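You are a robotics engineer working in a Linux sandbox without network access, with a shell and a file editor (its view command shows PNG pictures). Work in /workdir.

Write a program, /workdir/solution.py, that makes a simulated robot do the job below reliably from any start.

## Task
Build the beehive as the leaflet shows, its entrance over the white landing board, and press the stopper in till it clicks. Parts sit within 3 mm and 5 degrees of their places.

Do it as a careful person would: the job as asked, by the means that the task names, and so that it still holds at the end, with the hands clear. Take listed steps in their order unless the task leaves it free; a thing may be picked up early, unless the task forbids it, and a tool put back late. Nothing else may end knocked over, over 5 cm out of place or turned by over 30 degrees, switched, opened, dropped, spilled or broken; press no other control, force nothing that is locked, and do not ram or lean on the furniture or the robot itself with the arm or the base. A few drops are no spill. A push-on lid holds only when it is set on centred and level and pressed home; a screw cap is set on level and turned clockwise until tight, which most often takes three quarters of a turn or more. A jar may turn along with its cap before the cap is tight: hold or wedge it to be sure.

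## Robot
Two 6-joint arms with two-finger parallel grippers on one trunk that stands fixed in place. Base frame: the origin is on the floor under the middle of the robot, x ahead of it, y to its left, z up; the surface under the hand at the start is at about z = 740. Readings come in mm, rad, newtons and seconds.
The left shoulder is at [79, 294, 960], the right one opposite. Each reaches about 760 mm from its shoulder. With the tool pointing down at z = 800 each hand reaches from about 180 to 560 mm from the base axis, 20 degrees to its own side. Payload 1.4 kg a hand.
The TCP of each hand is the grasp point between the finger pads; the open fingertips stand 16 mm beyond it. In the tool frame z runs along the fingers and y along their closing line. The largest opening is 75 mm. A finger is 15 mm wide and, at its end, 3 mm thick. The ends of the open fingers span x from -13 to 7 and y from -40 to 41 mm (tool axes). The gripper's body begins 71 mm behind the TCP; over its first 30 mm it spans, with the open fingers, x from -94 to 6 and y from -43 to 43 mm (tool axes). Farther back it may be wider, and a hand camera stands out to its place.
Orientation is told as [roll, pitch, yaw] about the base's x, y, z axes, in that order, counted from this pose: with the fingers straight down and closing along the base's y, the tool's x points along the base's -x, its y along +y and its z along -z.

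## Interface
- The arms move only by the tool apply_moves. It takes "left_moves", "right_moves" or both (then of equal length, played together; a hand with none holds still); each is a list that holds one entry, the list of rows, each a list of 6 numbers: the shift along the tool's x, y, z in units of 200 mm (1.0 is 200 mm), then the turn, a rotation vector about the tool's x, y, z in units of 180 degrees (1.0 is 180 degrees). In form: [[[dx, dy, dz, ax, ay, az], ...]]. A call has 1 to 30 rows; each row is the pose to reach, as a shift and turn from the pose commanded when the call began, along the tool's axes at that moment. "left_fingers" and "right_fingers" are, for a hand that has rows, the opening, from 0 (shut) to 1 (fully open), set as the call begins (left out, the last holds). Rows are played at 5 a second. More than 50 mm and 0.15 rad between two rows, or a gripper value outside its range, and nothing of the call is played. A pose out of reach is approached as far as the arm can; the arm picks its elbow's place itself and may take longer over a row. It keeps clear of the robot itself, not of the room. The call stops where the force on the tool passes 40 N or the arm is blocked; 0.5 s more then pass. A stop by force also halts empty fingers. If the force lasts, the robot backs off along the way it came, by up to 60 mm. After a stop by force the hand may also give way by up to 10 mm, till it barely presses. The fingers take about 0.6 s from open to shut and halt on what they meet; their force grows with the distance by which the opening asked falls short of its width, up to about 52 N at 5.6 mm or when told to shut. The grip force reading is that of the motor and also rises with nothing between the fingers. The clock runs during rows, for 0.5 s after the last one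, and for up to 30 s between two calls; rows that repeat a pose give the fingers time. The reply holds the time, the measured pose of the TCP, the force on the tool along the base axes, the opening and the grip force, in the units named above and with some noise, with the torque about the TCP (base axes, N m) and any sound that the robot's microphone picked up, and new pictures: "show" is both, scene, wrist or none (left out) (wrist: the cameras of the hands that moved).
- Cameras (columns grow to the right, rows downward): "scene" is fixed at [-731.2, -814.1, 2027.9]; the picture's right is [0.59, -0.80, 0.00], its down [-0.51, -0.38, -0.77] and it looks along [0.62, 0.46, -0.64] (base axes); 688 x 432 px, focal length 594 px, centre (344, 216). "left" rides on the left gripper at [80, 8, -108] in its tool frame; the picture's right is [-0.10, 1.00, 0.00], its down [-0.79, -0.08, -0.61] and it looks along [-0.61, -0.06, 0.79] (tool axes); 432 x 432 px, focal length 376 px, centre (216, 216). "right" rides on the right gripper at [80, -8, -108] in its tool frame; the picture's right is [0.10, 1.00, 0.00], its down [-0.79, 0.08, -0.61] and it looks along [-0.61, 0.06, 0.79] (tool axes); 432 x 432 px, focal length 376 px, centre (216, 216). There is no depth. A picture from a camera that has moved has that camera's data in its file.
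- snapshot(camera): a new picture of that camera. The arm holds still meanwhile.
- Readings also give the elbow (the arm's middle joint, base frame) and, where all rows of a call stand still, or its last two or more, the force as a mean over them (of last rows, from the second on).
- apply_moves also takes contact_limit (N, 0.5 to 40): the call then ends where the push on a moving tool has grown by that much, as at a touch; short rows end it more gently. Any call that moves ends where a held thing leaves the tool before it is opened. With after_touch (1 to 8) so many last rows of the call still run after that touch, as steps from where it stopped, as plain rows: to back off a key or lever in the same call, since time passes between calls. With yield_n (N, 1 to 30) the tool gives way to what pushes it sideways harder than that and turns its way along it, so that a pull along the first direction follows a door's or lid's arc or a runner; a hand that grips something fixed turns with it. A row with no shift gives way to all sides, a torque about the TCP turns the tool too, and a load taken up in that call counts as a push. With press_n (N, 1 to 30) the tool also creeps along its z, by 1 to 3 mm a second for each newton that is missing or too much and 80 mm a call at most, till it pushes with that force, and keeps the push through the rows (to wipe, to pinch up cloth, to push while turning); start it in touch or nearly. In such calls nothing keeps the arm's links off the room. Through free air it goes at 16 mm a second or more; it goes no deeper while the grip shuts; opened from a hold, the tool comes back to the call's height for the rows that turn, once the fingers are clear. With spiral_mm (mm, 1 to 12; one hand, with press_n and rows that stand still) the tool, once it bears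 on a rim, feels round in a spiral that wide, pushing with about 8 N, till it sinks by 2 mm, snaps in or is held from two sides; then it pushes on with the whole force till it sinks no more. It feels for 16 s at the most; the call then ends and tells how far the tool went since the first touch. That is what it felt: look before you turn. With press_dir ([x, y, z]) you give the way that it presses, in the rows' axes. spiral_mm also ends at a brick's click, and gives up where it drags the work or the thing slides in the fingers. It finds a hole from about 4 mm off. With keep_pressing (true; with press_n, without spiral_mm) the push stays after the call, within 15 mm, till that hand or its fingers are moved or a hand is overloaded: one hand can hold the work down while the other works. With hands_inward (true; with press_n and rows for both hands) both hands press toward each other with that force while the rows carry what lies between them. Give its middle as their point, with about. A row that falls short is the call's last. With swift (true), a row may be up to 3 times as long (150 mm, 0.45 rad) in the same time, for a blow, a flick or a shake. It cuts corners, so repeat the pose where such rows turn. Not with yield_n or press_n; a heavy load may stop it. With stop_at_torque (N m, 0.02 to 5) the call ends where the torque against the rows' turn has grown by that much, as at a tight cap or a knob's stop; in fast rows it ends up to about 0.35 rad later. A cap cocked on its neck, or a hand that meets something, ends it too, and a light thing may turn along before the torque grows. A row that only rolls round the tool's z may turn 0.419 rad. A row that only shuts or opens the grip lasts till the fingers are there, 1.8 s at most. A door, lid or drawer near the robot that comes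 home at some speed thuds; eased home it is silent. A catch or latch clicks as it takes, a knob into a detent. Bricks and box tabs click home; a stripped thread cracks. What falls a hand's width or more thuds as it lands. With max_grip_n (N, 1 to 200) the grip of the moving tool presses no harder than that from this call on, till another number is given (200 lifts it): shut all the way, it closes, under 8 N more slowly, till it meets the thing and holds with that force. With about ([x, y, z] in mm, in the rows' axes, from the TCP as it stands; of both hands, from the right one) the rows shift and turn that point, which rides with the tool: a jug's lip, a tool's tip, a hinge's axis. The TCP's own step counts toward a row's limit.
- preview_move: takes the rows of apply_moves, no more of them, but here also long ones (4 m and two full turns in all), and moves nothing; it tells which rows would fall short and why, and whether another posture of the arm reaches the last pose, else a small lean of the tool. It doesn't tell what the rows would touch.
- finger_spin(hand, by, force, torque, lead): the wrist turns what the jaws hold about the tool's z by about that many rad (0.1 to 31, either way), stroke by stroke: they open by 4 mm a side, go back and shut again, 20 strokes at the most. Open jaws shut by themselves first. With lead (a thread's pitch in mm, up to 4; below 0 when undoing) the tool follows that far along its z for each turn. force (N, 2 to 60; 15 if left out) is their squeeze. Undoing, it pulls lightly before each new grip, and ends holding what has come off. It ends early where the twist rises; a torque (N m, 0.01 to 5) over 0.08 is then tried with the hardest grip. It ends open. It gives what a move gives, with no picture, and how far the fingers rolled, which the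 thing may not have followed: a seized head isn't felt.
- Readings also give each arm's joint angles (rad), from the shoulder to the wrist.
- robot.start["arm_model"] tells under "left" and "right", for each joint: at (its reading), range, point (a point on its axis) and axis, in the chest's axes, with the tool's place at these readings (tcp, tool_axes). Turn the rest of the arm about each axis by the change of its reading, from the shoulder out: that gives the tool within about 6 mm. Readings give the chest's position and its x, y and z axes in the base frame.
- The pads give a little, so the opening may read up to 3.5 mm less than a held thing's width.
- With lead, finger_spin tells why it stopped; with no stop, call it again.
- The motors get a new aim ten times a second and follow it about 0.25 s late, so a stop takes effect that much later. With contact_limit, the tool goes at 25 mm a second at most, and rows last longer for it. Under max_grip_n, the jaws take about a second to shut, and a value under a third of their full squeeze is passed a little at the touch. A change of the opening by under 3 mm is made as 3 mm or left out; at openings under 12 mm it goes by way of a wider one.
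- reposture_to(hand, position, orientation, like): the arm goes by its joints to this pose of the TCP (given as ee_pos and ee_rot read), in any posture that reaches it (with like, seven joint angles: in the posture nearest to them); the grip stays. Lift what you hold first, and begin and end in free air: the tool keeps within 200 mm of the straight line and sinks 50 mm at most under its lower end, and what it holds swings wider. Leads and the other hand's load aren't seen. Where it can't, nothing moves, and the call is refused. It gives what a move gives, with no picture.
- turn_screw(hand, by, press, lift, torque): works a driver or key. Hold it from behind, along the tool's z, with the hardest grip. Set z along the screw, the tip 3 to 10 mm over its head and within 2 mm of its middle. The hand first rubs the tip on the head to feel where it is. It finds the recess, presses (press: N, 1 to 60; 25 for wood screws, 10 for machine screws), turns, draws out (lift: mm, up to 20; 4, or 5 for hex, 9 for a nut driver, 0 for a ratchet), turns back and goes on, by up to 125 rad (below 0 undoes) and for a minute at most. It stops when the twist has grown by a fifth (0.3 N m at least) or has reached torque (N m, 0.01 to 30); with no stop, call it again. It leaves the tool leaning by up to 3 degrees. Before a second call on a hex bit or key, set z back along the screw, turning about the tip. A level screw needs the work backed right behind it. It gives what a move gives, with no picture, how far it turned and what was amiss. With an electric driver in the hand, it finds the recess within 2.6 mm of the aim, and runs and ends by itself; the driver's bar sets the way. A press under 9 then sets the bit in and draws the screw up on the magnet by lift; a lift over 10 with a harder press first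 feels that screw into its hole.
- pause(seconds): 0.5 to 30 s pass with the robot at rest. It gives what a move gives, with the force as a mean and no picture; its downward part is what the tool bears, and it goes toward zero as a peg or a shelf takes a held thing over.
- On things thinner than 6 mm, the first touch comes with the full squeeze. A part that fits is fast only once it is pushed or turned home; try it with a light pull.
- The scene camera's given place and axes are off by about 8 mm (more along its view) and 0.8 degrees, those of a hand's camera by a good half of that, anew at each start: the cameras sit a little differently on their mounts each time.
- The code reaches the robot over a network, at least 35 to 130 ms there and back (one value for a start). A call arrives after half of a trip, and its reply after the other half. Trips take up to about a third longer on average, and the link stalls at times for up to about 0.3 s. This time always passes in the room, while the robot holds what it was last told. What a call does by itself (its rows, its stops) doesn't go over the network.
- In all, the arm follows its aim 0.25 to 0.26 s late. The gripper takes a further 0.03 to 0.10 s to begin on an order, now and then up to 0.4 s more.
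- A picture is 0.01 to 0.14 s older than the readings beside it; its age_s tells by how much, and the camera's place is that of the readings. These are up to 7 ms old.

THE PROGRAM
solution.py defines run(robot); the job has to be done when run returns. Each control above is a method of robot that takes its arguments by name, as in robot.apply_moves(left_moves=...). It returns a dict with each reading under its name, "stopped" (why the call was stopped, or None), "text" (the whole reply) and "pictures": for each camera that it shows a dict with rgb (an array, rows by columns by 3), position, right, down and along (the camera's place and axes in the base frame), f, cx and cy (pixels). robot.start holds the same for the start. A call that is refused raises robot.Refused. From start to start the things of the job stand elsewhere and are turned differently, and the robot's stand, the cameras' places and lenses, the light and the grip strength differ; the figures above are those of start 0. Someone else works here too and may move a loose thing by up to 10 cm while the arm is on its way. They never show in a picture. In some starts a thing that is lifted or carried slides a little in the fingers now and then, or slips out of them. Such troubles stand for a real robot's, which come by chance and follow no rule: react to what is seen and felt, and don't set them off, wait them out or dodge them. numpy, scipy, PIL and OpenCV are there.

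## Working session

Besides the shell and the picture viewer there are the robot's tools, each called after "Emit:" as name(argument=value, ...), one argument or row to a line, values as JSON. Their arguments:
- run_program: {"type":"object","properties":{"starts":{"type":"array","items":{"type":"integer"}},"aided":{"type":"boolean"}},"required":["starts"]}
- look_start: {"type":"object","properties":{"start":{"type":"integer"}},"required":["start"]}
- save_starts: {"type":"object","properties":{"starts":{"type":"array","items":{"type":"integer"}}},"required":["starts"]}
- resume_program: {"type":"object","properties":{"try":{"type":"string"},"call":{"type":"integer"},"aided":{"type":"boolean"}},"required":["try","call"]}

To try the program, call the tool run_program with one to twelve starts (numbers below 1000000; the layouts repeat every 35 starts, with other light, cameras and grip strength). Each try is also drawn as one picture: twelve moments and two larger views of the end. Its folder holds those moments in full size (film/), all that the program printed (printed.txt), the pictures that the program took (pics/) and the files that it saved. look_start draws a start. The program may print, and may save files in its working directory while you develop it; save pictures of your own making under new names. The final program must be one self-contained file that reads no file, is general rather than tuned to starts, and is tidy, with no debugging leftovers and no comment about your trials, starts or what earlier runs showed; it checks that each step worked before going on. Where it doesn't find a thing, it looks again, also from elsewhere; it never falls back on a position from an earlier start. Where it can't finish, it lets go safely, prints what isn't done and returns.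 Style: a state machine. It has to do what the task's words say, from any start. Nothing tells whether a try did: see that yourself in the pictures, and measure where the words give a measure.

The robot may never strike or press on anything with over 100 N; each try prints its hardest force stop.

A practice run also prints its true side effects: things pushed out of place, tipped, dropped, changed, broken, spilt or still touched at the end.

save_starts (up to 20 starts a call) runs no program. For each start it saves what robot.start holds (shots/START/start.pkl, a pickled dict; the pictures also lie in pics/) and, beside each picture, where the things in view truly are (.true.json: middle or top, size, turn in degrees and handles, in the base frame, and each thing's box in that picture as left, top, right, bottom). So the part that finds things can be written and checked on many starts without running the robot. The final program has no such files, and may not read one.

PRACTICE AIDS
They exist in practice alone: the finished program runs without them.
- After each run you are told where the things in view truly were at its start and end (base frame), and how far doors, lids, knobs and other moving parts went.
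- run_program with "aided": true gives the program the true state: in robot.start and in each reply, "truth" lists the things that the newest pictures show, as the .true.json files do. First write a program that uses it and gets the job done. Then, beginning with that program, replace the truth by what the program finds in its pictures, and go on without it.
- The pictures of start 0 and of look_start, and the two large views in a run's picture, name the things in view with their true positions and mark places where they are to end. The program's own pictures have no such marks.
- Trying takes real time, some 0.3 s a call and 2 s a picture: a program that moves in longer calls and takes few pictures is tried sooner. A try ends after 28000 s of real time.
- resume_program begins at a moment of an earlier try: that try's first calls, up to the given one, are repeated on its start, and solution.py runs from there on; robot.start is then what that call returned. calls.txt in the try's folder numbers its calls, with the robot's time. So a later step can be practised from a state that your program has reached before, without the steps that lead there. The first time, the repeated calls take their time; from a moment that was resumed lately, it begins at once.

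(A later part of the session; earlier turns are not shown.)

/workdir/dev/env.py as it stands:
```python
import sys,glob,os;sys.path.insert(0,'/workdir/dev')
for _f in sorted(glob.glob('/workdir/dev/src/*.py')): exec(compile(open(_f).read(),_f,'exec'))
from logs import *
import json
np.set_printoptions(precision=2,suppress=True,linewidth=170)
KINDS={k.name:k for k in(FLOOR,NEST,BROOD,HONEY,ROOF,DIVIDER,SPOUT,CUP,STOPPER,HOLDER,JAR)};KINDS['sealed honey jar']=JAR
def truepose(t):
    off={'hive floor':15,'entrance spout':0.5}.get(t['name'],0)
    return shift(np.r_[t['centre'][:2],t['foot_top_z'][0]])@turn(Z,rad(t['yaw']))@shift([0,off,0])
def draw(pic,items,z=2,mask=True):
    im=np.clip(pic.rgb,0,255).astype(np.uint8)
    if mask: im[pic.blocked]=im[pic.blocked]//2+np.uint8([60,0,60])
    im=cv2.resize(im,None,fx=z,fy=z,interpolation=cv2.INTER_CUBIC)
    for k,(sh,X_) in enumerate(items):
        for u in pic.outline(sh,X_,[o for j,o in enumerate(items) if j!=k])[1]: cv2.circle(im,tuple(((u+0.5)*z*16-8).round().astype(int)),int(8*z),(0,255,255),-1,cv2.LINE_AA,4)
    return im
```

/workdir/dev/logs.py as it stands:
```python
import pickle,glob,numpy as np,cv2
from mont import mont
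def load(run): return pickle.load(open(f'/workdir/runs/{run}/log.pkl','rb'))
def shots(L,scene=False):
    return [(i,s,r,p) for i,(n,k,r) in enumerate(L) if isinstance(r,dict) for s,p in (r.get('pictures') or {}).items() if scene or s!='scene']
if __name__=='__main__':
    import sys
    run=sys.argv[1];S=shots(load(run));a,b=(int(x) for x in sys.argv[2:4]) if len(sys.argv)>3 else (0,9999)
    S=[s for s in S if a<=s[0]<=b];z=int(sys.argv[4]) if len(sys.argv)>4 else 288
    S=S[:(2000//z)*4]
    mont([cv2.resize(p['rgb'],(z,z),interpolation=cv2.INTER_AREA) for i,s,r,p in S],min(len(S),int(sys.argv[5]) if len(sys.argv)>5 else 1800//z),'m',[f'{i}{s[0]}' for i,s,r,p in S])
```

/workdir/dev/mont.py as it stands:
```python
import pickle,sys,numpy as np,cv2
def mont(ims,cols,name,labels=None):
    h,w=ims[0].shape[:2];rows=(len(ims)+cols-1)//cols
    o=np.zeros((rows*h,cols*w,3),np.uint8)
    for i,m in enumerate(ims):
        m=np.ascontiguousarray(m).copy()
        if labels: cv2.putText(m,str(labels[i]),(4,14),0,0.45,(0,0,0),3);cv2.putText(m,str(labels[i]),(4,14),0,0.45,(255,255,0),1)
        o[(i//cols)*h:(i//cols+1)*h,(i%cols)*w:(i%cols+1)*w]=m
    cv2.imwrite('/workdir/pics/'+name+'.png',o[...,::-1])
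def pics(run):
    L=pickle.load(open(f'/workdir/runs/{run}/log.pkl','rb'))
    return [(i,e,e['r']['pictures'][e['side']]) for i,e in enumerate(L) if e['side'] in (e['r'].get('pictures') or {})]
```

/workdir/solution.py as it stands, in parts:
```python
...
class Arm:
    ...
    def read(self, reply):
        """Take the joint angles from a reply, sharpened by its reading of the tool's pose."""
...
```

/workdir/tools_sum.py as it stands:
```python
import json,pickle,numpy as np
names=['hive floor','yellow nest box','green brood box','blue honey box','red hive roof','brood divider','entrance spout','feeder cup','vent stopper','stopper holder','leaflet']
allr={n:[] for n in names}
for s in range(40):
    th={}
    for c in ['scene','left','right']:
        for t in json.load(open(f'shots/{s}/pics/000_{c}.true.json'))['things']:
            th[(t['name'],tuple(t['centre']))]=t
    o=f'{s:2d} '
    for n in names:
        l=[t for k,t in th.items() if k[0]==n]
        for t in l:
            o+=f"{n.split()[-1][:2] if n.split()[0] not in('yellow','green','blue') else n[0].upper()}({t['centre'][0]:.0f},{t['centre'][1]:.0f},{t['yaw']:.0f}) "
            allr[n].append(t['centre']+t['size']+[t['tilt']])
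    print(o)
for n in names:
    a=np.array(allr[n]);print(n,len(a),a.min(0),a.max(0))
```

```bash
cd /workdir; cat dev/src/h_task.py; cat dev/t_scene.py dev/t_plan.py; python3 tools_sum.py | head -50
```

```text
# ---------------------------------------------------------------- the job

# Where each hand looks over the table: x, y, z, bearing, tilt in degrees. The first is its place of rest.
SURVEY = {
    "left": ((215, 520, 985, 0.2, 0), (320, 540, 1005, 0.15, 8), (370, 340, 1005, 0, 8),
             (235, 340, 985, 0, -3), (235, 110, 985, -0.1, -3), (350, 110, 1005, -0.1, 8)),
    "right": ((225, -430, 985, 0, -2), (370, -430, 1005, 0, 8), (370, -250, 1005, 0, 8),
              (235, -250, 985, 0, -3), (225, -80, 985, 0.15, -2), (330, -70, 1005, 0.1, 8)),
}
MOST_CARRIES, MOST_SEARCHES = 7, 3


class State(enum.Enum):
    SURVEY = "survey"
    CHOOSE = "choose"
    FIND = "find"
    EXAMINE = "examine"
    APPROACH = "approach"
    GRASP = "grasp"
    CARRY = "carry"
    ALIGN = "align"
    INSERT = "insert"
    RELEASE = "release"
    CHECK = "check"
    PRESS = "press"
    FINISH = "finish"


class Builder:
    """The state machine. Each state is a method that returns the next one."""

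    def __init__(self, robot):
        self.robot = robot
        self.scene = Scene(robot)
        self.belief, self.planner = self.scene.belief, Planner(self.scene)
        self.seated = [self.scene.floor]
        self.part = self.leg = None
        self.begin_step()

    def run(self):
        state = State.SURVEY
        while state is not None:
            DEBUG and TRACE(self, state)
            state = getattr(self, state.value)()

    def begin_step(self):
        self.carries = self.searches = self.insertions = 0
        self.grips_tried, self.eyes_tried = [], []

    @property
    def step(self):
        """The kind of part that is next, the thing that takes it, and its seat there."""
        kind, base, place = ASSEMBLY[len(self.seated) - 1]
        return kind, next(thing for thing in self.seated if thing.kind is base), shift(place)

    # ---- moves

    @staticmethod
    def post(arm, number):
        *place, bearing, tilt = SURVEY[arm.side][number]
        return solve_joints(arm.root, tool_pose(place, bearing, rad(tilt))) + arm.errors[0]

    def travel(self, arm, joints, opening=None, show=False):
        """Take an arm anywhere, with the other one out of the way."""
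        other = self.scene.other(arm)
        if norm(other.joints - self.post(other, 0)) > 0.2:
            other.follow(self.planner.path(other, self.post(other, 0), other.opening))
        widest = max(arm.opening, opening or 0)
        for _ in range(2):
            if arm.follow(self.planner.path(arm, joints, widest), 0.7 if arm.load else 1.0, opening=opening, show=show):
                return True
        return False

    def line(self, arm, tool, count=12):
        """Joint angles along the straight way from where the tool is to a pose."""
        step = as_step(inv(arm.pose) @ tool)
        path = arm.solve(np.array([arm.pose @ as_pose(share * step) for share in np.linspace(0, 1, count + 1)[1:]]))
        return np.clip(path, JOINT_LOW + 0.02 + arm.errors[0], JOINT_HIGH - 0.02 + arm.errors[0])

    def look(self, arm, wanted=()):
        if arm.side not in arm.reply["pictures"]:
            arm.play([arm.aim], show=True)
        return self.scene.observe(arm, wanted) if arm.side in arm.reply["pictures"] else {}

    def look_at(self, thing, distance, merit=None, arms=None):
        """Look at where a thing is, or was, from a side not yet tried."""
        target = carry(thing.pose, thing.shape.bounds()).mean(0)
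        arm, joints = self.planner.viewpoint(arms or self.scene.arms, target, distance, merit, self.eyes_tried)
        if arm is None:
            return None
        self.travel(arm, joints, None if arm.load else FULL_OPENING, show=True)
        self.eyes_tried.append(arm.camera.pose[:3, 3])
        return self.look(arm, [thing]).get(thing)

    def holding(self):
        return abs(self.leg.arm.opening - self.part.kind.width + 1) < 5

    def misplacement(self, goal):
        """The part's shift and turn from a pose, leaving out a turn that makes no difference."""
        gap = inv(goal) @ self.part.pose
        turns = self.part.kind.turns
        spare = np.round(heading(gap) * turns / (2 * np.pi)) * 2 * np.pi / turns if turns else heading(gap)
        return as_step(gap @ turn(Z, -spare))

    def tool_for(self, back):
        """The tool's pose that holds the part so far back from its goal."""
        entry = np.array(self.part.kind.entry if self.leg.base else (0, 0, -1))
        return self.leg.goal() @ shift(-back * entry) @ inv(self.part.local)

    # ---- states

    def survey(self):
        views = []
        for arm in self.scene.arms[::-1]:
            for number, post in enumerate(SURVEY[arm.side]):
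                if self.travel(arm, self.post(arm, number), FULL_OPENING if post[-1] > 5 else 0, show=True):
                    views.append(View(arm))
        present = [(arm.motors, arm.sense) for arm in self.scene.arms]
        self.scene.digest_survey(views)
        for arm, (motors, arm.sense) in zip(self.scene.arms, present):
            arm.arrive(motors)
        return State.CHOOSE

    def choose(self):
        """Pick the next part and plan how to carry it."""
        if len(self.seated) > len(ASSEMBLY) or self.carries >= MOST_CARRIES:
            return State.FINISH
        kind, base, seat = self.step
        parts = [thing for thing in self.scene.things if thing.kind is kind and thing not in self.seated]
        for self.part in (self.scene.floor, max(parts, key=lambda thing: thing.known)):
            if not self.part.known:
                return State.FIND
            if not self.part.facing_known():
                return State.EXAMINE
        self.leg, cost, choice = self.planner.first_leg(self.part, base, seat, self.grips_tried)
        if self.leg is None:
            return State.FINISH
        DEBUG and print('  plan', self.leg.arm.side, 'cost %.1f' % cost, 'tilt %.0f' % np.degrees(TILTS[choice[1] % len(TILTS)]), 'hold', choice[1] // len(TILTS), 'to', 'seat' if self.leg.base else self.leg.place[:2, 3])
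        self.choice = choice
        self.carries += 1
        return State.APPROACH

    def find(self):
        """Look round where the part last was, then over the whole table."""
        self.searches += 1
        if self.searches > MOST_SEARCHES:
            return State.FINISH
        if self.part.pose[Z, 3] > 0 and (self.look_at(self.part, 300) or self.look_at(self.part, 330)):
            return State.CHOOSE
        for arm in sorted(self.scene.arms, key=lambda arm: (arm.hand > 0) == (self.part in self.scene.small)):
            for number in range(len(SURVEY[arm.side])):
                aside = np.array([0.15, 0, 0, 0, 0, 0]) * (-1) ** self.searches
                self.travel(arm, self.post(arm, number) + aside, FULL_OPENING * (self.searches % 2), show=True)
                if self.look(arm, [self.part]).get(self.part):
                    return State.CHOOSE
        return State.CHOOSE

    def examine(self):
        """Look at a part from where its pegs and its ends show."""
        def ends_on(eye):
            return 3 * abs(unit(carry(inv(self.part.pose), eye[None])[0])[Y])

        if len(self.eyes_tried) > 8:
            return State.FINISH
        self.look_at(self.part, 260, ends_on)
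        return State.CHOOSE

    def approach(self):
        """Bring the open fingers round the part, looking at it twice on the way."""
        arm, part, grip = self.leg.arm, self.part, self.leg.grip
        before = part.pose
        self.travel(arm, arm.solve(lift(HOVER) @ part.pose @ grip), part.kind.width + OPEN_GAP, show=True)
        for height in (part.shape.bounds()[1, Z] - grip[Z, 3] + 24, 0):
            seen = self.look(arm).get(part)
            moved = as_step(inv(before) @ part.pose)
            DEBUG and print('  seen', seen, moved)
            if not part.known or norm(moved[:3]) > 12 or part.kind.turns and abs(moved[5]) > 0.2:
                return State.CHOOSE
            if not part.kind.turns:
                self.belief.reframe(part, turn(Z, -moved[5]))
            path = self.line(arm, lift(height) @ part.pose @ grip)
            arm.follow(path, 0.35)
            arm.settle(path[-1], show=height > 0)
        return State.GRASP

    def grasp(self):
        """Shut the fingers, lift the part and see how it lies in them."""
        arm, part = self.leg.arm, self.part
        DEBUG and print('  off grip', as_step(inv(part.pose @ self.leg.grip) @ arm.pose) * [1, 1, 1, 57, 57, 57])
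        arm.set_fingers(0)
        if not self.holding():
            self.grips_tried.append(self.choice)
            arm.set_fingers(part.kind.width + OPEN_GAP)
            arm.follow(self.line(arm, lift(HOVER) @ arm.pose), 0.4, show=True)
            self.scene.unsettle(part)
            self.look(arm)
            return State.CHOOSE
        self.belief.rehang(part, arm)
        self.belief.loosen(part, [1.0, 1.5, 1.0, 0.025, 0.02, 0.025], arm.pose)
        arm.load = part
        local = part.local
        arm.follow(self.line(arm, lift(35) @ arm.pose), 0.3, show=True)
        seen = self.look(arm).get(part)
        DEBUG and print('  in hand', seen, arm.opening, as_step(part.local @ inv(local)) * [1, 1, 1, 57, 57, 57], np.sqrt(np.diag(self.belief.doubt(arm.camera, part))) * [1, 1, 1, 57, 57, 57])
        self.insertions = 0
        return State.CARRY

    def lost_part(self):
        """The part has left the fingers: it has to be found again."""
        arm = self.leg.arm
        self.belief.rehang(self.part, WORLD)
        self.part.local[Z, 3] = TABLE
        arm.load, self.part.known = None, False
        return State.CHOOSE

    def carry(self):
        arm = self.leg.arm
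        depth = self.part.kind.depth if self.leg.base else 0
        if self.holding():
            self.travel(arm, arm.solve(lift(30) @ self.tool_for(depth + 8)), show=True)
        if not self.holding():
            return self.lost_part()
        self.look(arm)
        return State.ALIGN if self.scene.floor.known else State.FINISH

    def align(self):
        """Hold the part just short of its seat, and correct its place by sight until it is in line."""
        arm, kind = self.leg.arm, self.part.kind
        back = kind.depth + 4 if self.leg.base else 6
        arm.follow(self.line(arm, self.tool_for(back)), 0.3)
        for _ in range(5 if self.leg.base else 1):
            arm.settle(arm.solve(self.tool_for(back)), show=True)
            if not self.holding():
                return self.lost_part()
            seen = self.look(arm)
            error = self.misplacement(self.leg.goal())
            DEBUG and print('  align', seen.get(self.part), seen.get(self.leg.base), error * [1, 1, 1, 57, 57, 57], '+-', np.sqrt(np.diag(self.belief.doubt(self.leg.base, self.part)))[:3], TRUTH(self))
            if norm(np.cross(error[:3], kind.entry)) < 1.0 and norm(error[3:]) < 0.015:
                break
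        return State.INSERT

    def insert(self):
        """Ease the part in with rocking joints, and see how far it went."""
        arm, kind = self.leg.arm, self.part.kind
        entry = np.array(kind.entry if self.leg.base else (0, 0, -1))
        path = self.line(arm, self.tool_for(0), 14)
        push = self.leg.goal()[:3, :3] @ entry * 2.0
        arm.sway(np.vstack([path, [path[-1]] * 8]), [1.5] * 18 + [1.3, 1.0, 0.6, 0],
                 np.outer(np.r_[np.linspace(0, 1, 16) ** 2, np.ones(6)], push), show=True)
        if not self.holding():
            return self.lost_part()
        DEBUG and print('  blind', self.misplacement(self.leg.goal()) * [1, 1, 1, 57, 57, 57], arm.reply[arm.side + '_ft_force'])
        self.look(arm)
        error = self.misplacement(self.leg.goal())
        DEBUG and print('  inserted', error * [1, 1, 1, 57, 57, 57], TRUTH(self))
        self.insertions += 1
        if -error[:3] @ entry > 0.45 * kind.depth and self.leg.base and self.insertions < 5:
            return State.ALIGN
        return State.RELEASE

    def release(self):
        arm, part = self.leg.arm, self.part
        arm.sway([arm.joints] * 4, [1.2, 1.0, 0.6, 0])
        self.belief.rehang(part, self.leg.base)
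        arm.load = None
        arm.set_fingers(part.kind.width + RELEASE_GAP)
        if self.leg.base:
            self.belief.loosen(part, [1, 1, 1.5, 0.02, 0.02, 0.02])
        else:
            self.belief.restart(part, shift([*part.pose[:2, 3], TABLE]) @ turn(Z, heading(part.pose)), ON_TABLE / [5, 5, 1, 1, 1, 3])
        arm.follow(self.line(arm, lift(HOVER) @ arm.pose), 0.35, show=True)
        self.look(arm)
        return State.CHECK if self.leg.base else State.CHOOSE

    def check(self):
        """Measure the released part against its seat."""
        error = self.misplacement(self.leg.goal())
        DEBUG and print('  check', error * [1, 1, 1, 57, 57, 57], TRUTH(self))
        if self.part.kind is STOPPER:
            return State.PRESS
        if norm(error[:3]) > 2.5 or norm(error[3:]) > rad(4):
            return State.CHOOSE
        self.seated.append(self.part)
        self.begin_step()
        return State.CHOOSE

    def press(self):
        arm, part = self.leg.arm, self.part
        arm.set_fingers(0)
        tool = arm.pose.copy()
        tool[:3, 3] += carry(part.pose, np.array([[0, 0, 26.0]]))[0] - carry(arm.pose, np.array([[2.0, 0, 16]]))[0]
        arm.follow(self.line(arm, lift(5) @ tool), 0.3)
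        arm.settle(arm.solve(lift(5) @ tool))
        arm.sway(self.line(arm, tool, 8), [1.3] * 8)
        for force in (4, 10, 16, 22, 28, 34):
            arm.sway([arm.joints] * 6, [1.0] * 6, np.array([0, 0, -force]))
            DEBUG and print('  press', force, arm.pose[:3, 3] - tool[:3, 3], arm.reply[arm.side + '_ft_force'], [l for l in arm.reply['text'].split('\n') if not l.startswith(('left', 'right', 'chest', 'clock'))], TRUTH(self))
            if 'click' in arm.reply['text']:
                break
        arm.sway([arm.joints] * 4, [0] * 4)
        arm.follow(self.line(arm, lift(HOVER) @ arm.pose), 0.35, show=True)
        self.seated.append(part)
        return State.FINISH

    def finish(self):
        for arm in self.scene.arms:
            self.travel(arm, self.post(arm, 0))
        for kind, _, _ in ASSEMBLY[len(self.seated) - 1:]:
            print("Not done:", kind.name, "is not in place.")
        return None


def run(robot):
    Builder(robot).run()
from env import *
import env,time
class R: pass
def replay(run,debug=False):
    L=load(run);r=R();r.start=L[0][2];sc=Scene(r);views=[];truth={}
    for n,k,rep in L:
        for t in rep.get('truth') or []:
            l=truth.setdefault(t['name'],[])
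            if not any(norm(np.subtract(t['centre'],u['centre']))<3 for u in l): l.append(t)
        if n=='start': continue
        for a in sc.arms:
            if a.side+'_moves' in k:
                m=a.motors;a.read(rep);a.sense=np.sign(a.motors-m)
                if a.side in (rep.get('pictures') or {}): views.append(View(a))
    env.DEBUG=2*debug;t=time.process_time();sc.digest_survey(views)
    out=[]
    for th in sc.things:
        nm={'honey jar':'sealed honey jar'}.get(th.kind.name,th.kind.name)
        if not th.known: out.append(nm[:5]+':LOST');continue
        if th is sc.leaflet:
            c=carry(th.pose,np.array([[0,0,148.]]))[0];out.append('leaf %s %.0f | %s'%(c.round(),np.degrees(heading(th.pose)),[(t['centre'],t['yaw']) for t in truth.get(nm,[])]));continue
        if nm not in truth: out.append(nm[:5]+':notruth%s'%th.pose[:2,3].round());continue
        T=min((truepose(t) for t in truth[nm]),key=lambda T:norm(T[:3,3]-th.pose[:3,3]))
        per=360/th.kind.turns if th.kind.turns else 1e-6
        d=th.pose[:2,3]-T[:2,3];out.append('%s(%.0f,%.0f,%.0f°)%s'%(nm.split()[-1][:3] if 'box' not in nm else nm[:3],d[0],d[1],(np.degrees(heading(th.pose)-heading(T))+per/2)%per-per/2,'' if th.facing_known() else '?'))
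    print(run,'%.0fs'%(time.process_time()-t),' '.join(out))
    return sc,views
if __name__=='__main__':
    for run in sys.argv[1:] or ['011_start%d'%s for s in(1,6,12,13,18,19,28,33)]:
        sc,views=replay(run,len(sys.argv)==2)
    if len(sys.argv)==2:
        ims=[]
        for v in views:
            v.recall();ims.append(draw(v,[(t.shape,v.before(t.pose)) for t in sc.known()],z=1))
        mont([cv2.resize(i,(333,333),interpolation=cv2.INTER_AREA) for i in ims],6,'m')
from env import *
import env,time
class R: pass
L=load('011_start1');r=R();r.start=L[0][2]
for s in map(int,sys.argv[1:]):
    sc=Scene(r);pl=Planner(sc);truth={}
    for f in glob.glob(f'/workdir/shots/{s}/pics/*.true.json'):
        j=json.load(open(f));j=j if isinstance(j,list) else j['things']
        for t in j:
            l=truth.setdefault(t['name'],[])
            if not any(norm(np.subtract(t['centre'],u['centre']))<3 for u in l): l.append(t)
    for th in sc.things:
        l=truth.get({'honey jar':'sealed honey jar'}.get(th.kind.name,th.kind.name))
        if not l: continue
        t=l.pop();th.known=True
        if th is sc.leaflet: th.local=shift(np.r_[t['centre'][:2],740])@turn(Z,rad(t['yaw']))@shift([0,-88,0])@turn(X,-LEAFLET_LEAN)
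        else: th.local=shift(np.r_[t['centre'][:2],740])@turn(Z,rad(t['yaw']))@shift([0,{'hive floor':15}.get(t['name'],0),0])
    seated=[sc.floor];out=[];t0=time.process_time()
    for kind,base,place in ASSEMBLY:
        base=next(t for t in seated if t.kind is base);ps=[t for t in sc.things if t.kind is kind and t.known and t not in seated]
        if not ps: continue
        p=ps[0];txt=kind.name.split()[-1 if 'box' not in kind.name else 0][:3]+':'
        for leg_i in range(4):
            leg,cost,ch=pl.first_leg(p,base,shift(place),[])
            if leg is None: txt+='FAIL';break
            txt+='%s%.0f'%(leg.arm.side[0].upper(),np.degrees(TILTS[ch[1]%len(TILTS)]))+('(%.0f)'%cost if leg_i==0 and cost-3*(2-bool(leg.base))>3 else '');p.local=leg.goal()
            if leg.base: break
        p.local=base.pose@shift(place);seated.append(p);out.append(txt)
    print(s,' '.join(out),'%.0fs'%(time.process_time()-t0))
 0 fl(407,179,98) Y(249,419,-168) G(468,378,-88) B(492,576,4) ro(406,-101,-79) di(212,-82,-152) sp(561,-180,-84) cu(523,-245,116) cu(372,-317,19) st(251,-259,88) ho(370,-245,-90) le(669,108,-93) 
 1 fl(389,172,-84) Y(267,363,-95) G(490,367,-91) B(440,575,109) ro(510,-53,-71) di(293,-76,-60) sp(579,93,-21) cu(648,-299,-37) cu(548,-211,103) st(344,-237,-146) ho(420,-245,-90) 
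 2 fl(339,110,-17) Y(300,320,-93) G(524,357,99) B(586,593,29) ro(559,-8,-77) di(716,-188,3) sp(360,-183,-169) cu(358,-314,-19) cu(490,-180,9) st(337,-85,0) ho(470,-295,-90) 
 3 fl(419,69,-84) Y(357,261,-91) G(539,259,-96) B(525,465,-162) ro(527,-124,-86) di(334,-103,72) sp(653,-243,-109) cu(236,-128,-144) cu(486,-246,131) st(321,-353,-107) ho(420,-345,-90) 
 4 fl(336,106,-89) Y(250,312,8) G(454,319,153) B(343,541,93) ro(452,-76,-91) di(253,-133,-160) sp(304,-436,103) cu(453,-316,115) cu(559,-358,-151) st(410,-217,-38) ho(370,-295,-90) le(683,148,-96) 
 5 fl(440,120,-90) Y(380,293,93) G(556,335,-102) B(464,514,172) ro(557,-71,-86) di(304,-160,-1) sp(414,-209,-20) cu(387,-31,73) cu(446,-129,-1) st(412,-339,-39) ho(470,-295,-90) 
 6 fl(422,96,-90) Y(310,301,-77) G(542,332,176) B(405,589,7) ro(543,-100,-92) di(312,-102,37) sp(296,-283,24) cu(359,-254,-71) cu(539,-227,141) st(411,-406,122) ho(470,-295,-90) 
 7 fl(359,60,-80) Y(231,260,-86) G(442,288,-104) B(443,513,7) ro(474,-135,-92) di(225,-306,164) sp(307,-179,-6) cu(326,-99,82) cu(521,-402,-29) st(321,-401,93) ho(370,-345,-90) le(682,139,-85) 
 8 fl(308,175,-179) Y(353,376,-91) G(541,325,-90) B(414,554,94) ro(504,-35,-92) di(303,-74,-64) sp(542,-262,-173) cu(440,-341,-47) cu(479,-183,20) st(647,-58,89) ho(420,-245,-90) 
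 9 fl(432,128,-87) Y(362,342,94) G(579,333,-98) B(462,544,-72) ro(548,-114,-93) di(331,-32,92) sp(256,-285,157) cu(560,-292,-3) cu(490,-392,97) st(410,-138,166) ho(470,-295,-90) 
10 fl(430,39,-86) Y(393,263,85) G(559,273,-90) B(437,462,97) ro(541,-188,-88) di(377,-189,-108) sp(535,-432,149) cu(620,-321,-174) cu(370,-328,-11) st(545,-362,155) ho(470,-345,-90) 
11 fl(367,124,-84) Y(232,322,94) G(452,347,-84) B(265,581,-134) ro(452,-126,-101) di(222,-80,87) sp(223,-250,23) cu(557,-281,65) cu(300,-403,104) st(635,-284,174) ho(370,-295,-90) le(684,162,-90) 
12 fl(510,154,170) Y(285,301,106) G(470,391,-92) B(507,579,-24) ro(483,-65,-2) di(261,105,59) sp(348,2,-113) cu(622,-185,-68) cu(328,-136,153) st(244,-92,-21) ho(420,-245,-90) le(724,132,-89) 
13 fl(395,70,2) Y(335,292,-88) G(523,275,-1) B(505,491,134) ro(488,-160,-102) di(317,-260,-177) sp(507,-376,-29) cu(545,-314,-158) cu(514,-464,-145) st(600,-297,-40) ho(420,-345,-90) 
14 fl(477,116,8) Y(309,390,-160) G(507,316,-88) B(590,528,-116) ro(505,-85,-90) di(297,-125,-19) sp(269,21,-28) cu(596,-243,-14) cu(436,-447,-173) st(456,-205,164) ho(420,-295,-90) le(709,100,-91) 
15 fl(413,125,-88) Y(328,357,-55) G(515,320,-90) B(413,577,120) ro(505,-116,-94) di(295,-69,62) sp(367,-184,23) cu(476,-403,159) cu(644,-256,45) st(576,-310,169) ho(420,-295,-90) le(711,210,-86) 
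16 fl(340,120,-90) Y(242,315,-73) G(487,345,15) B(390,578,-24) ro(491,-73,-94) di(243,-217,-23) sp(293,-2,-168) cu(203,-88,12) cu(487,-237,-138) st(662,-171,-3) ho(370,-295,-90) le(698,108,-88) 
17 fl(384,122,-98) Y(229,426,12) G(452,323,-97) B(464,548,-101) ro(456,-80,-87) di(212,-126,-128) sp(592,-230,136) cu(338,-415,54) cu(252,-336,-50) st(317,-167,-20) ho(370,-295,-90) le(677,92,-84) 
18 fl(436,138,-91) Y(255,324,-76) G(432,339,-85) B(433,548,72) ro(578,-230,176) di(219,42,-163) sp(332,-63,71) cu(319,-356,88) cu(285,-198,146) st(482,-99,-143) ho(370,-295,-90) le(683,114,-87) 
19 fl(371,63,98) Y(289,287,-102) G(465,270,-90) B(327,523,83) ro(443,-163,-93) di(263,-254,4) sp(318,-98,74) cu(617,-280,68) cu(220,-136,53) ho(370,-345,-90) le(670,81,-95) 
20 fl(345,114,-176) Y(365,327,-95) G(545,257,-109) B(477,545,-69) ro(607,-38,-94) di(330,-189,175) sp(394,-70,-11) cu(648,-274,87) cu(460,-394,92) st(606,-197,-122) ho(470,-295,-90) 
21 fl(462,112,-91) Y(337,314,157) G(540,292,-92) B(514,580,20) ro(545,-123,-86) di(346,-140,-9) sp(468,-371,172) cu(249,71,20) cu(788,-148,-38) st(417,-234,12) ho(470,-295,-90) 
22 fl(391,164,-91) Y(332,365,89) G(501,364,-91) B(526,608,69) ro(508,-75,-91) di(344,-125,-1) sp(528,66,152) cu(386,-320,-123) cu(604,-326,-60) st(636,-253,-91) ho(420,-245,-90) le(719,143,-94) 
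23 fl(340,67,-94) Y(352,290,-85) G(525,279,-94) B(528,498,165) ro(511,-136,-91) di(359,-134,-10) sp(503,-334,-176) cu(318,-228,-139) cu(259,-171,-159) st(605,-389,104) ho(420,-345,-90) le(726,56,-94) 
24 fl(501,82,-180) Y(440,270,-90) G(616,277,89) B(447,456,-113) ro(623,-138,-81) di(465,-216,174) sp(302,-170,69) cu(495,-106,-172) cu(656,62,-73) st(367,-319,-32) ho(520,-345,-90) 
25 fl(377,63,-90) Y(297,280,-77) G(474,336,-93) B(468,558,39) ro(495,-189,-93) di(314,-266,73) sp(684,-237,152) cu(546,-15,-121) cu(578,-326,20) st(484,-368,-158) ho(420,-345,-90) le(718,97,-88) 
26 fl(385,60,169) Y(350,310,128) G(555,304,-87) B(598,548,-58) ro(623,-457,160) di(495,-178,143) sp(693,-192,60) cu(566,-328,-91) cu(318,-239,-42) st(362,-420,62) ho(470,-345,-90) 
27 fl(429,120,-108) Y(405,321,-180) G(594,328,-95) B(337,557,94) ro(549,-107,92) di(324,-285,-177) sp(474,-429,109) cu(330,-26,125) cu(538,-258,-80) st(607,-375,88) ho(470,-295,-90) 
28 fl(276,97,-180) Y(339,334,73) G(519,321,-87) B(371,542,12) ro(510,-83,-90) di(294,-103,112) sp(233,-233,-69) cu(630,-304,174) st(456,66,178) ho(420,-295,-90) le(725,96,-95) 
29 fl(455,105,-85) Y(294,323,178) G(463,347,-100) B(403,564,132) ro(500,-132,-89) di(332,-62,8) sp(651,-240,13) cu(538,-373,-169) st(519,-262,-115) ho(420,-295,-90) le(730,22,-93) 
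30 fl(442,160,-99) Y(331,413,92) G(528,363,-89) B(365,622,22) ro(505,-35,-90) di(270,-45,-76) sp(376,-370,-2) cu(451,-171,123) cu(369,-35,-97) st(309,-257,118) ho(420,-245,-90) 
31 fl(453,71,-96) Y(360,308,-98) G(569,297,-89) B(499,523,119) ro(533,-137,-101) di(353,-242,-27) sp(379,-388,100) cu(487,-445,-129) cu(541,-304,25) st(580,-403,28) ho(470,-345,-90) 
32 fl(352,67,176) Y(328,286,-108) G(519,279,-95) B(330,492,-13) ro(510,-153,-90) di(323,-350,-96) sp(254,-137,-94) cu(618,-315,57) cu(354,-232,-29) st(356,-98,-179) ho(420,-345,-90) 
33 fl(367,71,-93) Y(244,272,-102) G(463,265,-85) B(408,500,13) ro(450,-147,-12) di(242,-95,173) sp(333,-487,-145) cu(472,-285,67) cu(194,-185,-87) st(282,-266,-51) ho(370,-345,-90) 
34 fl(391,181,93) Y(327,456,-69) G(557,391,27) B(402,652,101) ro(584,-34,-96) di(333,-183,-118) sp(479,-158,-36) cu(405,-57,-87) cu(461,-314,67) st(562,-315,-74) ho(470,-245,-90) 
35 fl(407,179,98) Y(249,419,-168) G(468,378,-88) B(492,576,4) ro(406,-101,-79) di(212,-82,-152) sp(561,-180,-84) cu(523,-245,116) cu(372,-317,19) st(251,-259,88) ho(370,-245,-90) 
36 fl(389,172,-84) Y(267,363,-95) G(490,367,-91) B(440,575,109) ro(510,-53,-71) di(293,-76,-60) sp(579,93,-21) cu(648,-299,-37) cu(548,-211,103) st(344,-237,-146) ho(420,-245,-90) le(734,161,-91) 
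37 fl(339,110,-17) Y(300,320,-93) G(524,357,99) B(586,593,29) ro(559,-8,-77) di(716,-188,3) sp(360,-183,-169) cu(358,-314,-19) cu(490,-180,9) st(337,-85,0) ho(470,-295,-90) 
38 fl(419,69,-84) Y(357,261,-91) G(539,259,-96) B(525,465,-162) ro(527,-124,-86) di(334,-103,72) sp(653,-243,-109) cu(236,-128,-144) cu(486,-246,131) st(321,-353,-107) ho(420,-345,-90) 
39 fl(336,106,-89) Y(250,312,8) G(454,319,153) B(343,541,93) ro(452,-76,-91) di(253,-133,-160) sp(304,-436,103) cu(453,-316,115) cu(559,-358,-151) st(410,-217,-38) ho(370,-295,-90) 
hive floor 40 [276.  39. 759. 168. 198.  38.   0.] [510. 181. 759. 168. 198.  38.   0.]
yellow nest box 40 [229. 260. 770. 140. 140.  60.   0.] [440. 456. 770. 140. 140.  60.   0.]
green brood box 40 [432. 257. 770. 140. 140.  60.   0.] [616. 391. 770. 140. 140.  60.   0.]
blue honey box 40 [265. 456. 763. 140. 140.  46.   0.] [598. 652. 763. 140. 140.  46.   0.]
red hive roof 40 [ 406. -457.  758.  152.  152.   36.    0.] [623.  -8. 758. 152. 152.  36.   0.]
brood divider 40 [ 212. -350.  752.   98.   98.   24.    0.] [716. 105. 752.  98.  98.  24.   0.]
entrance spout 40 [ 223. -487.  753.   26.   39.   26.    0.] [693.  93. 753.  26.  39.  26.   0.]
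feeder cup 78 [ 194. -464.  753.   28.   28.   27.    0.] [788.  71. 753.  28.  28.  27.   0.]
vent stopper 39 [ 244. -420.  753.   26.   26.   26.    0.] [662.  66. 753.  26.  26.  26.   0.]
stopper holder 40 [ 370. -345.  748.   48.   48.   16.    0.] [ 520. -245.  748.   48.   48.   16.    0.]
```

```bash
cd /workdir; cat dev/src/*.py dev/harness.py > solution.py; cat > mk.sh <<'E'
#!/bin/sh
cd /workdir; cat dev/src/*.py dev/harness.py > solution.py; python3 -c "import ast;ast.parse(open('solution.py').read())" && wc -l solution.py
E
chmod +x mk.sh; cd dev; (OMP_NUM_THREADS=1 python3 t_scene.py 011_start{1,6,12,13} & OMP_NUM_THREADS=1 python3 t_scene.py 011_start{18,19,28,33}; wait)
```

```text
011_start18 9s flo(-0,4,1°)? yel(-2,5,0°)? gre(-1,6,-0°) blu(-2,7,0°) roo(4,2,0°) leaf [661. 122. 872.] -86 | [([683.0, 114.0, 873.0], -87.0)] jar(7,2,0°) seale:LOST hol(3,-1,1°) div(-1,3,0°) spo(1,2,-0°) cup(3,-2,-0°) cup(2,-0,0°) sto(2,2,-0°)
011_start19 18s flo(3,2,-0°) yel(4,3,-1°)? gre(4,3,-0°) blu(6,4,-0°) roo(3,-0,0°) leaf [647.  84. 872.] -95 | [([670.0, 81.0, 873.0], -95.0)] seale:LOST seale:LOST hol(2,-2,-0°) div(1,-1,-0°) spo(3,1,-1°) cup(5,-3,0°) cup(1,1,-0°) sto(3,-4,-0°)
011_start28 10s flo(-2,3,1°) yel(-4,6,0°)? gre(-4,7,0°) blu(-6,6,0°) roo(1,4,1°) leaf [701. 106. 872.] -94 | [([725.0, 96.0, 873.0], -95.0)] jar(28,93,-0°) jar(17,5,-0°) hol(4,2,0°) div(-0,2,1°) spo(1,1,-1°) cup(6,1,0°) cup(8,3,-0°) sto(-0,5,0°)
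011_start33 8s flo(1,2,-0°) yel(2,2,0°)? gre(1,3,-0°) blu(2,4,0°) roo(2,0,-0°) leaf [661.  89. 872.] -84 | [([681.0, 91.0, 873.0], -84.0)] jar(2,0,-0°) seale:LOST hol(2,-1,0°) div(0,-0,1°) spo(3,-3,0°) cup(3,-1,0°) cup(1,-1,0°) sto(2,-1,-0°)
011_start1 8s flo(1,3,0°) yel(0,4,-0°)? gre(1,4,-0°) blu(-0,5,-0°) roo(3,1,1°) leaf [714. 165. 872.] -91 | [([734.0, 161.0, 873.0], -91.0)] jar(24,89,0°) jar(9,-1,-0°) hol(3,-1,-0°) div(1,-0,0°) spo(3,3,0°) cup(5,-0,-0°) cup(8,-1,0°) sto(2,-1,-0°)
011_start6 14s flo(0,-1,1°) yel(-2,-1,-0°)? gre(-1,1,-0°) blu(-3,1,0°) roo(2,-2,-0°) leaf [759. 160. 872.] -86 | [] seale:notruth[ 837. -386.] seale:notruth[ 823. -477.] hol(3,-5,1°) div(-0,-3,-0°) spo(1,-5,1°) cup(2,-4,0°) cup(4,-4,0°) sto(3,-7,-0°)
011_start12 11s flo(2,-1,-0°) yel(1,-0,0°)? gre(1,-0,-0°) blu(3,1,-1°) roo(2,-4,-0°) leaf [700. 128. 872.] -89 | [([724.0, 132.0, 873.0], -89.0)] jar(21,82,-0°) jar(7,-9,0°) hol(2,-6,-0°) div(1,-2,-0°) spo(1,-2,-2°) cup(5,-6,0°) cup(2,-4,0°) sto(0,-3,0°)
011_start13 12s flo(1,2,-0°) yel(0,4,0°)? gre(0,4,0°) blu(1,4,-1°) roo(1,1,-0°) leaf [713.  -2. 872.] -86 | [([733.0, 0.0, 873.0], -86.0)] seale:notruth[ 760. -522.] seale:notruth[ 775. -431.] hol(-0,-1,0°) div(-1,-0,0°) spo(1,-0,1°) cup(1,0,-0°) cup(2,-1,-0°) sto(0,1,0°)
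```

View /workdir/start0/pics/000_scene.png

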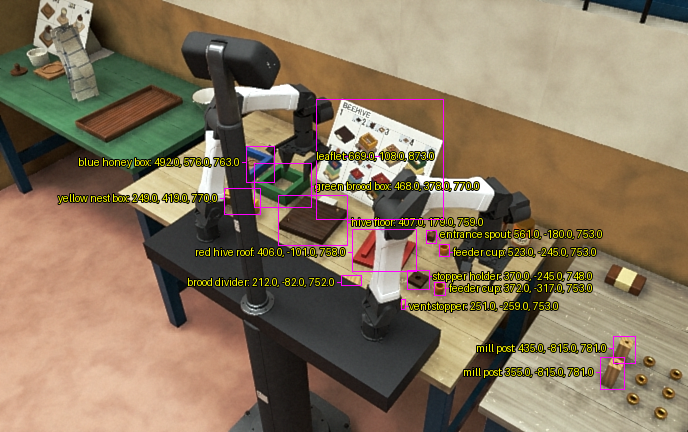

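Emit:
run_program(
  starts=[5,15],
  aided=true,
)

```text
start 5: the program ran to its end; ended at 376 s after 154 calls; force stops 0; side effects: none; picture: runs/014_start5/film.png
truly, at the start (base frame, mm): hive floor middle [440.0, 120.0, 759.0], turned -90.0 degrees; yellow nest box middle [380.0, 293.0, 770.0], turned 93.0 degrees; entrance spout middle [414.0, -209.0, 753.0], turned -20.0 degrees; brood divider middle [304.0, -160.0, 752.0], turned -1.0 degrees; green brood box middle [556.0, 335.0, 770.0], turned -102.0 degrees; blue honey box middle [464.0, 514.0, 763.0], turned 172.0 degrees; feeder cup middle [387.0, -31.0, 753.0], turned 73.0 degrees; feeder cup middle [446.0, -129.0, 753.0], turned -1.0 degrees; red hive roof middle [557.0, -71.0, 758.0], turned -86.0 degrees; vent stopper middle [412.0, -339.0, 753.0], turned -39.0 degrees; stopper holder middle [470.0, -295.0, 748.0], turned -90.0 degrees
truly, at the end (base frame, mm): hive floor middle [440.0, 120.0, 759.0], turned -90.0 degrees; yellow nest box middle [444.0, 114.0, 803.0], turned -94.0 degrees; entrance spout middle [360.0, 120.0, 789.0], turned -92.0 degrees; brood divider middle [304.0, -160.0, 752.0], turned -1.0 degrees; green brood box middle [556.0, 335.0, 770.0], turned -102.0 degrees; blue honey box middle [464.0, 514.0, 763.0], turned 172.0 degrees; feeder cup middle [387.0, -31.0, 753.0], turned 73.0 degrees; feeder cup middle [446.0, -129.0, 753.0], turned -1.0 degrees; red hive roof middle [557.0, -71.0, 758.0], turned -86.0 degrees; vent stopper middle [412.0, -339.0, 753.0], turned -39.0 degrees; stopper holder middle [470.0, -295.0, 748.0], turned -90.0 degrees
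Not done: vent stopper is not in place.
real 570 cpu 25 sim 376.4 calls 155 pics 101 began 19:20:00

start 15: the program ran to its end; ended at 367 s after 152 calls; force stops 0; side effects: none; picture: runs/014_start15/film.png
truly, at the start (base frame, mm): hive floor middle [413.0, 125.0, 759.0], turned -88.0 degrees; yellow nest box middle [328.0, 357.0, 770.0], turned -55.0 degrees; entrance spout middle [367.0, -184.0, 753.0], turned 23.0 degrees; brood divider middle [295.0, -69.0, 752.0], turned 62.0 degrees; green brood box middle [515.0, 320.0, 770.0], turned -90.0 degrees; blue honey box middle [413.0, 577.0, 763.0], turned 120.0 degrees; feeder cup middle [476.0, -403.0, 753.0], turned 159.0 degrees; feeder cup middle [644.0, -256.0, 753.0], turned 45.0 degrees; red hive roof middle [505.0, -116.0, 758.0], turned -94.0 degrees; vent stopper middle [576.0, -310.0, 753.0], turned 169.0 degrees; stopper holder middle [420.0, -295.0, 748.0], turned -90.0 degrees; leaflet middle [711.0, 210.0, 873.0], turned -86.0 degrees
truly, at the end (base frame, mm): hive floor middle [414.0, 125.0, 759.0], turned -88.0 degrees; yellow nest box middle [418.0, 122.0, 803.0], turned -91.0 degrees; entrance spout middle [333.0, 128.0, 789.0], turned -109.0 degrees; brood divider middle [295.0, -69.0, 752.0], turned 62.0 degrees; green brood box middle [515.0, 320.0, 770.0], turned -90.0 degrees; blue honey box middle [413.0, 577.0, 763.0], turned 120.0 degrees; feeder cup middle [476.0, -403.0, 753.0], turned 159.0 degrees; feeder cup middle [644.0, -256.0, 753.0], turned 45.0 degrees; red hive roof middle [505.0, -116.0, 758.0], turned -94.0 degrees; vent stopper middle [576.0, -310.0, 753.0], turned 169.0 degrees; stopper holder middle [420.0, -295.0, 748.0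], turned -90.0 degrees
Not done: vent stopper is not in place.
real 500 cpu 23 sim 366.6 calls 153 pics 95 began 19:20:00
```

```bash
cd /workdir; head -90 runs/014_start5/out.txt; head -50 runs/014_start15/out.txt
```

```text
SURVEY #0 t=0 
CHOOSE #14 t=25 
EXAMINE #14 t=25 
CHOOSE #15 t=41 
  plan left cost 3.4 tilt 7 hold 0 to seat
APPROACH #15 t=41 yellow nest box
  seen True [ 0.07 -0.11  0.03 -0.   -0.    0.  ]
  seen True [-0.09 -0.36  0.06 -0.   -0.    0.  ]
GRASP #20 t=51 
  off grip [ 0.62 -0.18  0.35 -0.02  0.24  0.45]
  in hand None 19.7 [-0.3  -0.55 -0.1   0.04 -0.12 -0.09] [1.09 1.66 1.1  1.43 1.15 1.43]
CARRY #22 t=55 
ALIGN #24 t=64 
  align None None [ 0.79  1.25 12.76  0.22 -0.22 -0.15] +- [1.19 1.68 1.22] true [ 1.  2. 39.] yaw 0 tilt 0
  align None None [-0.67 -0.14 15.34 -0.04  0.13  0.26] +- [1.18 1.68 1.21] true [ 0.  0. 41.] yaw 0 tilt 0
INSERT #27 t=70 
  blind [-0.36 -0.89  4.18 -0.15  0.13  0.37] [-8.6, 2.8, -1.7]
  inserted [-0.24 -0.4   4.54 -0.04  0.11  0.39] true [ 0.  0. 28.] yaw 0 tilt 0
ALIGN #28 t=75 
  align None None [-1.25 -0.88 12.77 -0.15  0.32  0.39] +- [1.18 1.69 1.21] true [ 0.  0. 35.] yaw 0 tilt 0
  align None None [-0.71 -0.15 13.93 -0.01  0.17  0.02] +- [1.18 1.68 1.2 ] true [ 0.  1. 36.] yaw 0 tilt 0
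INSERT #31 t=81 
  blind [-0.73 -0.36  4.56  0.06  0.19  0.06] [-1.0, 0.0, -0.7]
  inserted [-0.63 -0.22  4.88  0.09  0.15  0.1 ] true [ 0.  0. 28.] yaw 0 tilt 0
ALIGN #32 t=86 
  align None None [-0.01  0.85 15.58  0.06 -0.21 -0.1 ] +- [1.17 1.69 1.2 ] true [ 1.  1. 37.] yaw -1 tilt 0
INSERT #34 t=90 
  blind [ 0.72 -1.06  5.06  0.03  0.08  0.14] [-0.9, 1.3, 0.3]
  inserted [-0.07 -0.62  5.19  0.06  0.15  0.29] true [ 0.  0. 28.] yaw 0 tilt 0
ALIGN #35 t=95 
  align None None [ 0.52 -0.94 16.1   0.18  0.14 -0.27] +- [1.17 1.69 1.2 ] true [ 2.  0. 38.] yaw -1 tilt 0
  align None None [ 0.57  0.29 15.52  0.22  0.02 -0.08] +- [1.16 1.68 1.2 ] true [ 2.  1. 38.] yaw -1 tilt 0
INSERT #38 t=101 
  blind [ 0.09 -0.84  5.02  0.03  0.1   0.11] [-2.0, 0.9, 0.7]
  inserted [-0.4  -0.26  5.19  0.12  0.15  0.21] true [ 0.  0. 28.] yaw 0 tilt 0
ALIGN #39 t=106 
  align None None [-1.02 -0.62 10.49 -0.19  0.3   0.14] +- [1.17 1.69 1.2 ] true [ 0.  0. 32.] yaw 0 tilt 0
  align None None [-1.1  -0.47 10.8  -0.31  0.24  0.21] +- [1.17 1.69 1.19] true [ 0.  0. 32.] yaw 0 tilt 0
  align None None [-0.85 -0.62 14.55 -0.01  0.09  0.01] +- [1.16 1.68 1.19] true [ 0.  0. 36.] yaw 0 tilt 0
  align None None [ 0.37  0.02 15.7  -0.1  -0.1  -0.13] +- [1.16 1.68 1.19] true [ 1.  1. 37.] yaw -1 tilt 0
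INSERT #44 t=117 
  blind [-0.92 -1.5   5.39 -0.15  0.19  0.25] [-3.8, 2.1, -0.2]
  inserted [-0.75 -0.82  5.76 -0.01  0.16  0.3 ] true [ 0.  0. 28.] yaw 0 tilt 0
RELEASE #45 t=122 
CHECK #48 t=127 
  check [-0.6  -0.01  2.44 -0.02 -0.16  0.1 ] true [ 0.  0. 28.] yaw 0 tilt 0
CHOOSE #48 t=127 
  plan left cost 3.4 tilt 7 hold 0 to seat
APPROACH #48 t=127 yellow nest box
  seen True [ 0.19 -0.13 -0.28 -0.   -0.    0.  ]
  seen True [ 0.41 -0.23 -0.5  -0.   -0.    0.  ]
GRASP #53 t=136 
  off grip [-0.62 -1.41  2.15  0.22  0.33  0.23]
  in hand None 19.7 [ 0.34 -0.29 -0.05  0.09  0.02 -0.04] [1.1  1.57 1.08 1.43 1.15 1.43]
CARRY #55 t=139 
ALIGN #56 t=140 
  align None None [-1.13 -0.78 10.68 -0.21  0.44 -0.07] +- [1.14 1.58 1.14] true [ 0.  0. 36.] yaw 0 tilt 1
  align None None [-2.36 -1.58 13.08 -0.48  0.28 -0.  ] +- [1.13 1.58 1.14] true [-1. -1. 38.] yaw 0 tilt 0
  align None None [ 0.57  1.3  14.38  0.25 -0.27 -0.  ] +- [1.13 1.58 1.14] true [ 2.  1. 39.] yaw 0 tilt 1
  align None None [ 0.42  1.44 16.13  0.34  0.01 -0.04] +- [1.13 1.58 1.14] true [ 2.  2. 41.] yaw 0 tilt 1
  align None None [-0.68 -1.91 14.02 -0.35  0.25  0.19] +- [1.13 1.58 1.14] true [ 1. -1. 39.] yaw 0 tilt 0
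INSERT #62 t=154 
  blind [-0.33 -0.61  1.67 -0.12 -0.05  0.18] [-1.9, -0.7, 0.5]
  inserted [-0.4  -0.47  1.81 -0.1  -0.06  0.25] true [ 1.  0. 28.] yaw 0 tilt 0
RELEASE #63 t=159 
CHECK #66 t=164 
  check [-0.2  -0.22  2.11 -0.21 -0.2   0.05] true [ 0.  0. 28.] yaw 0 tilt 0
CHOOSE #66 t=164 
  plan right cost 5.0 tilt 28 hold 2 to seat
APPROACH #66 t=164 entrance spout
  seen True [50.   -0.49  0.08 -0.    0.   -0.11]
CHOOSE #68 t=171 
  plan right cost 5.0 tilt 28 hold 2 to seat
APPROACH #68 t=171 entrance spout
  seen True [22.78  1.46  0.03  0.    0.    0.  ]
CHOOSE #69 t=172 
  plan right cost 5.0 tilt 28 hold 2 to seat
APPROACH #69 t=172 entrance spout
  seen True [ 0.25 -0.31 -0.02 -0.   -0.    0.  ]
  seen True [-0.32 -0.62 -0.05 -0.   -0.    0.  ]
GRASP #74 t=181 
  off grip [-1.44  1.35  2.35 -0.23  0.11 -0.39]
  in hand True 25.5 [-0.74  1.63 -0.07  0.29  0.01 -0.51] [0.29 0.77 0.39 0.49 1.06 0.81]
CARRY #76 t=185 
ALIGN #77 t=189 
  align True True [ -0.46 -22.4   -1.    -0.39  -0.45   0.38] +- [0.26 0.58 0.32] true [  0.  -93.5  12. ] yaw 0 tilt 1
  align True True [ -0.61 -20.56   0.81   0.11   0.21  -0.4 ] +- [0.24 0.53 0.28] true [  0.  -92.5  14. ] yaw 0 tilt 1
  align True True [ -1.33 -21.16   1.59   0.29   0.38   0.06] +- [0.22 0.48 0.26] true [  0.  -92.5  15. ] yaw 0 tilt 1
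  align True True [ -0.61 -21.71   0.71   0.14   0.11   0.01] +- [0.21 0.45 0.24] true [  0.  -93.5  14. ] yaw 0 tilt 1
INSERT #82 t=200 
SURVEY #0 t=0 
CHOOSE #14 t=26 
EXAMINE #14 t=26 
CHOOSE #15 t=40 
  plan left cost 3.5 tilt 0 hold 2 to seat
APPROACH #15 t=40 yellow nest box
  seen True [ 1.32  3.59 -0.02  0.   -0.    0.  ]
  seen True [ 1.32  3.72 -0.    0.   -0.    0.  ]
GRASP #20 t=51 
  off grip [ 0.41 -0.38  0.98  0.08  0.18  0.12]
  in hand None 19.9 [ 0.  0. -0.  0.  0.  0.] [1.2  1.66 1.1  1.43 1.15 1.43]
CARRY #22 t=54 
ALIGN #23 t=58 
  align None True [ 0.92 -2.56 11.66 -0.73 -0.64  0.18] +- [1.23 1.67 1.17] true [ 2.5 -2.1 36. ] yaw 0 tilt 1
  align None True [ 0.07 -1.43 11.26 -0.45 -0.04  0.03] +- [1.22 1.67 1.17] true [ 1.5 -1.  37. ] yaw 0 tilt 1
  align None True [ 1.06  0.61 13.32  0.06 -0.24 -0.11] +- [1.22 1.66 1.16] true [ 2.6  0.9 39. ] yaw 0 tilt 1
  align None True [-0.03  0.52 13.32 -0.01  0.03  0.07] +- [1.22 1.66 1.15] true [ 1.6  1.  40. ] yaw 0 tilt 0
INSERT #28 t=68 
  blind [ 1.53  2.63 11.02  0.81 -0.26  0.04] [5.1, -4.6, 4.4]
  inserted [ 1.91  2.4  10.88  0.74 -0.27 -0.1 ] true [ 3.6  1.9 37. ] yaw 0 tilt 1
ALIGN #29 t=74 
  align None True [-0.82 -0.44 14.78  0.02  0.03  0.08] +- [1.22 1.66 1.15] true [ 0.5 -0.  41. ] yaw 0 tilt 1
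INSERT #31 t=77 
  blind [-0.    0.12  1.56  0.11  0.09  0.06] [0.4, -0.5, 0.1]
  inserted [-0.42  0.1   1.45  0.1   0.16  0.06] true [ 0.5 -0.  28. ] yaw 0 tilt 1
RELEASE #32 t=82 
CHECK #35 t=87 
  check [-0.3   0.89  2.07  0.72  0.21 -0.5 ] true [ 0.5 -0.  28. ] yaw 0 tilt 0
CHOOSE #35 t=87 
  plan right cost 5.2 tilt 28 hold 2 to seat
APPROACH #35 t=87 entrance spout
  seen True [-0.84 -0.38 -0.08 -0.    0.    0.01]
  seen True [-0.88 -0.43 -0.06 -0.    0.    0.01]
GRASP #41 t=102 
  off grip [ 0.44  0.47 -1.17  0.   -0.15  0.01]
  in hand True 25.2 [-0.73  0.96 -0.01  0.13  0.47 -0.04] [0.29 0.8  0.4  0.49 1.05 0.82]
CARRY #43 t=106 
ALIGN #45 t=113 
  align True True [ -0.17 -21.79  -0.85  -0.48   0.1    0.3 ] +- [0.29 0.68 0.35] true [  0.7 -93.6  12. ] yaw 0 tilt 1
INSERT #47 t=116 
  blind [ -1.76 -14.4   -0.75  -1.77  -0.45   1.28] [-3.5, 1.5, 1.0]
  inserted [ -2.83 -17.12  -0.7   -1.9   -0.3    1.47] true [ -2.2 -89.5  12. ] yaw 1 tilt 2
ALIGN #48 t=122 
  align True True [ -3.85 -20.68   3.43   0.33   0.42   0.06] +- [0.28 0.56 0.29] true [ -3.2 -92.4  16. ] yaw -1 tilt 1
  align True True [  2.86 -21.58  -0.93  -0.33   0.    -0.4 ] +- [0.25 0.52 0.26] true [  2.7 -93.7  12. ] yaw -1 tilt 1
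  align True True [  1.25 -22.33  -1.89  -0.13  -0.17  -0.13] +- [0.24 0.49 0.25] true [  1.7 -94.6  11. ] yaw -1 tilt 1
  align True True [ -1.01 -22.19   0.75  -0.1   -0.04   0.4 ] +- [0.23 0.47 0.24] true [ -0.3 -94.5  13. ] yaw 0 tilt 1
  align True True [  2.38 -21.18  -1.63  -0.06  -0.16  -0.16] +- [0.21 0.45 0.22] true [  2.7 -93.7  11. ] yaw -1 tilt 1
INSERT #54 t=135 
  blind [  0.38 -14.19   0.41  -2.23  -0.54   1.11] [-6.3, -3.0, -0.3]
```

```bash
cd /workdir; python3 dev/logs.py 014_start5 13 42 330 6
```

```text
(no output)
```

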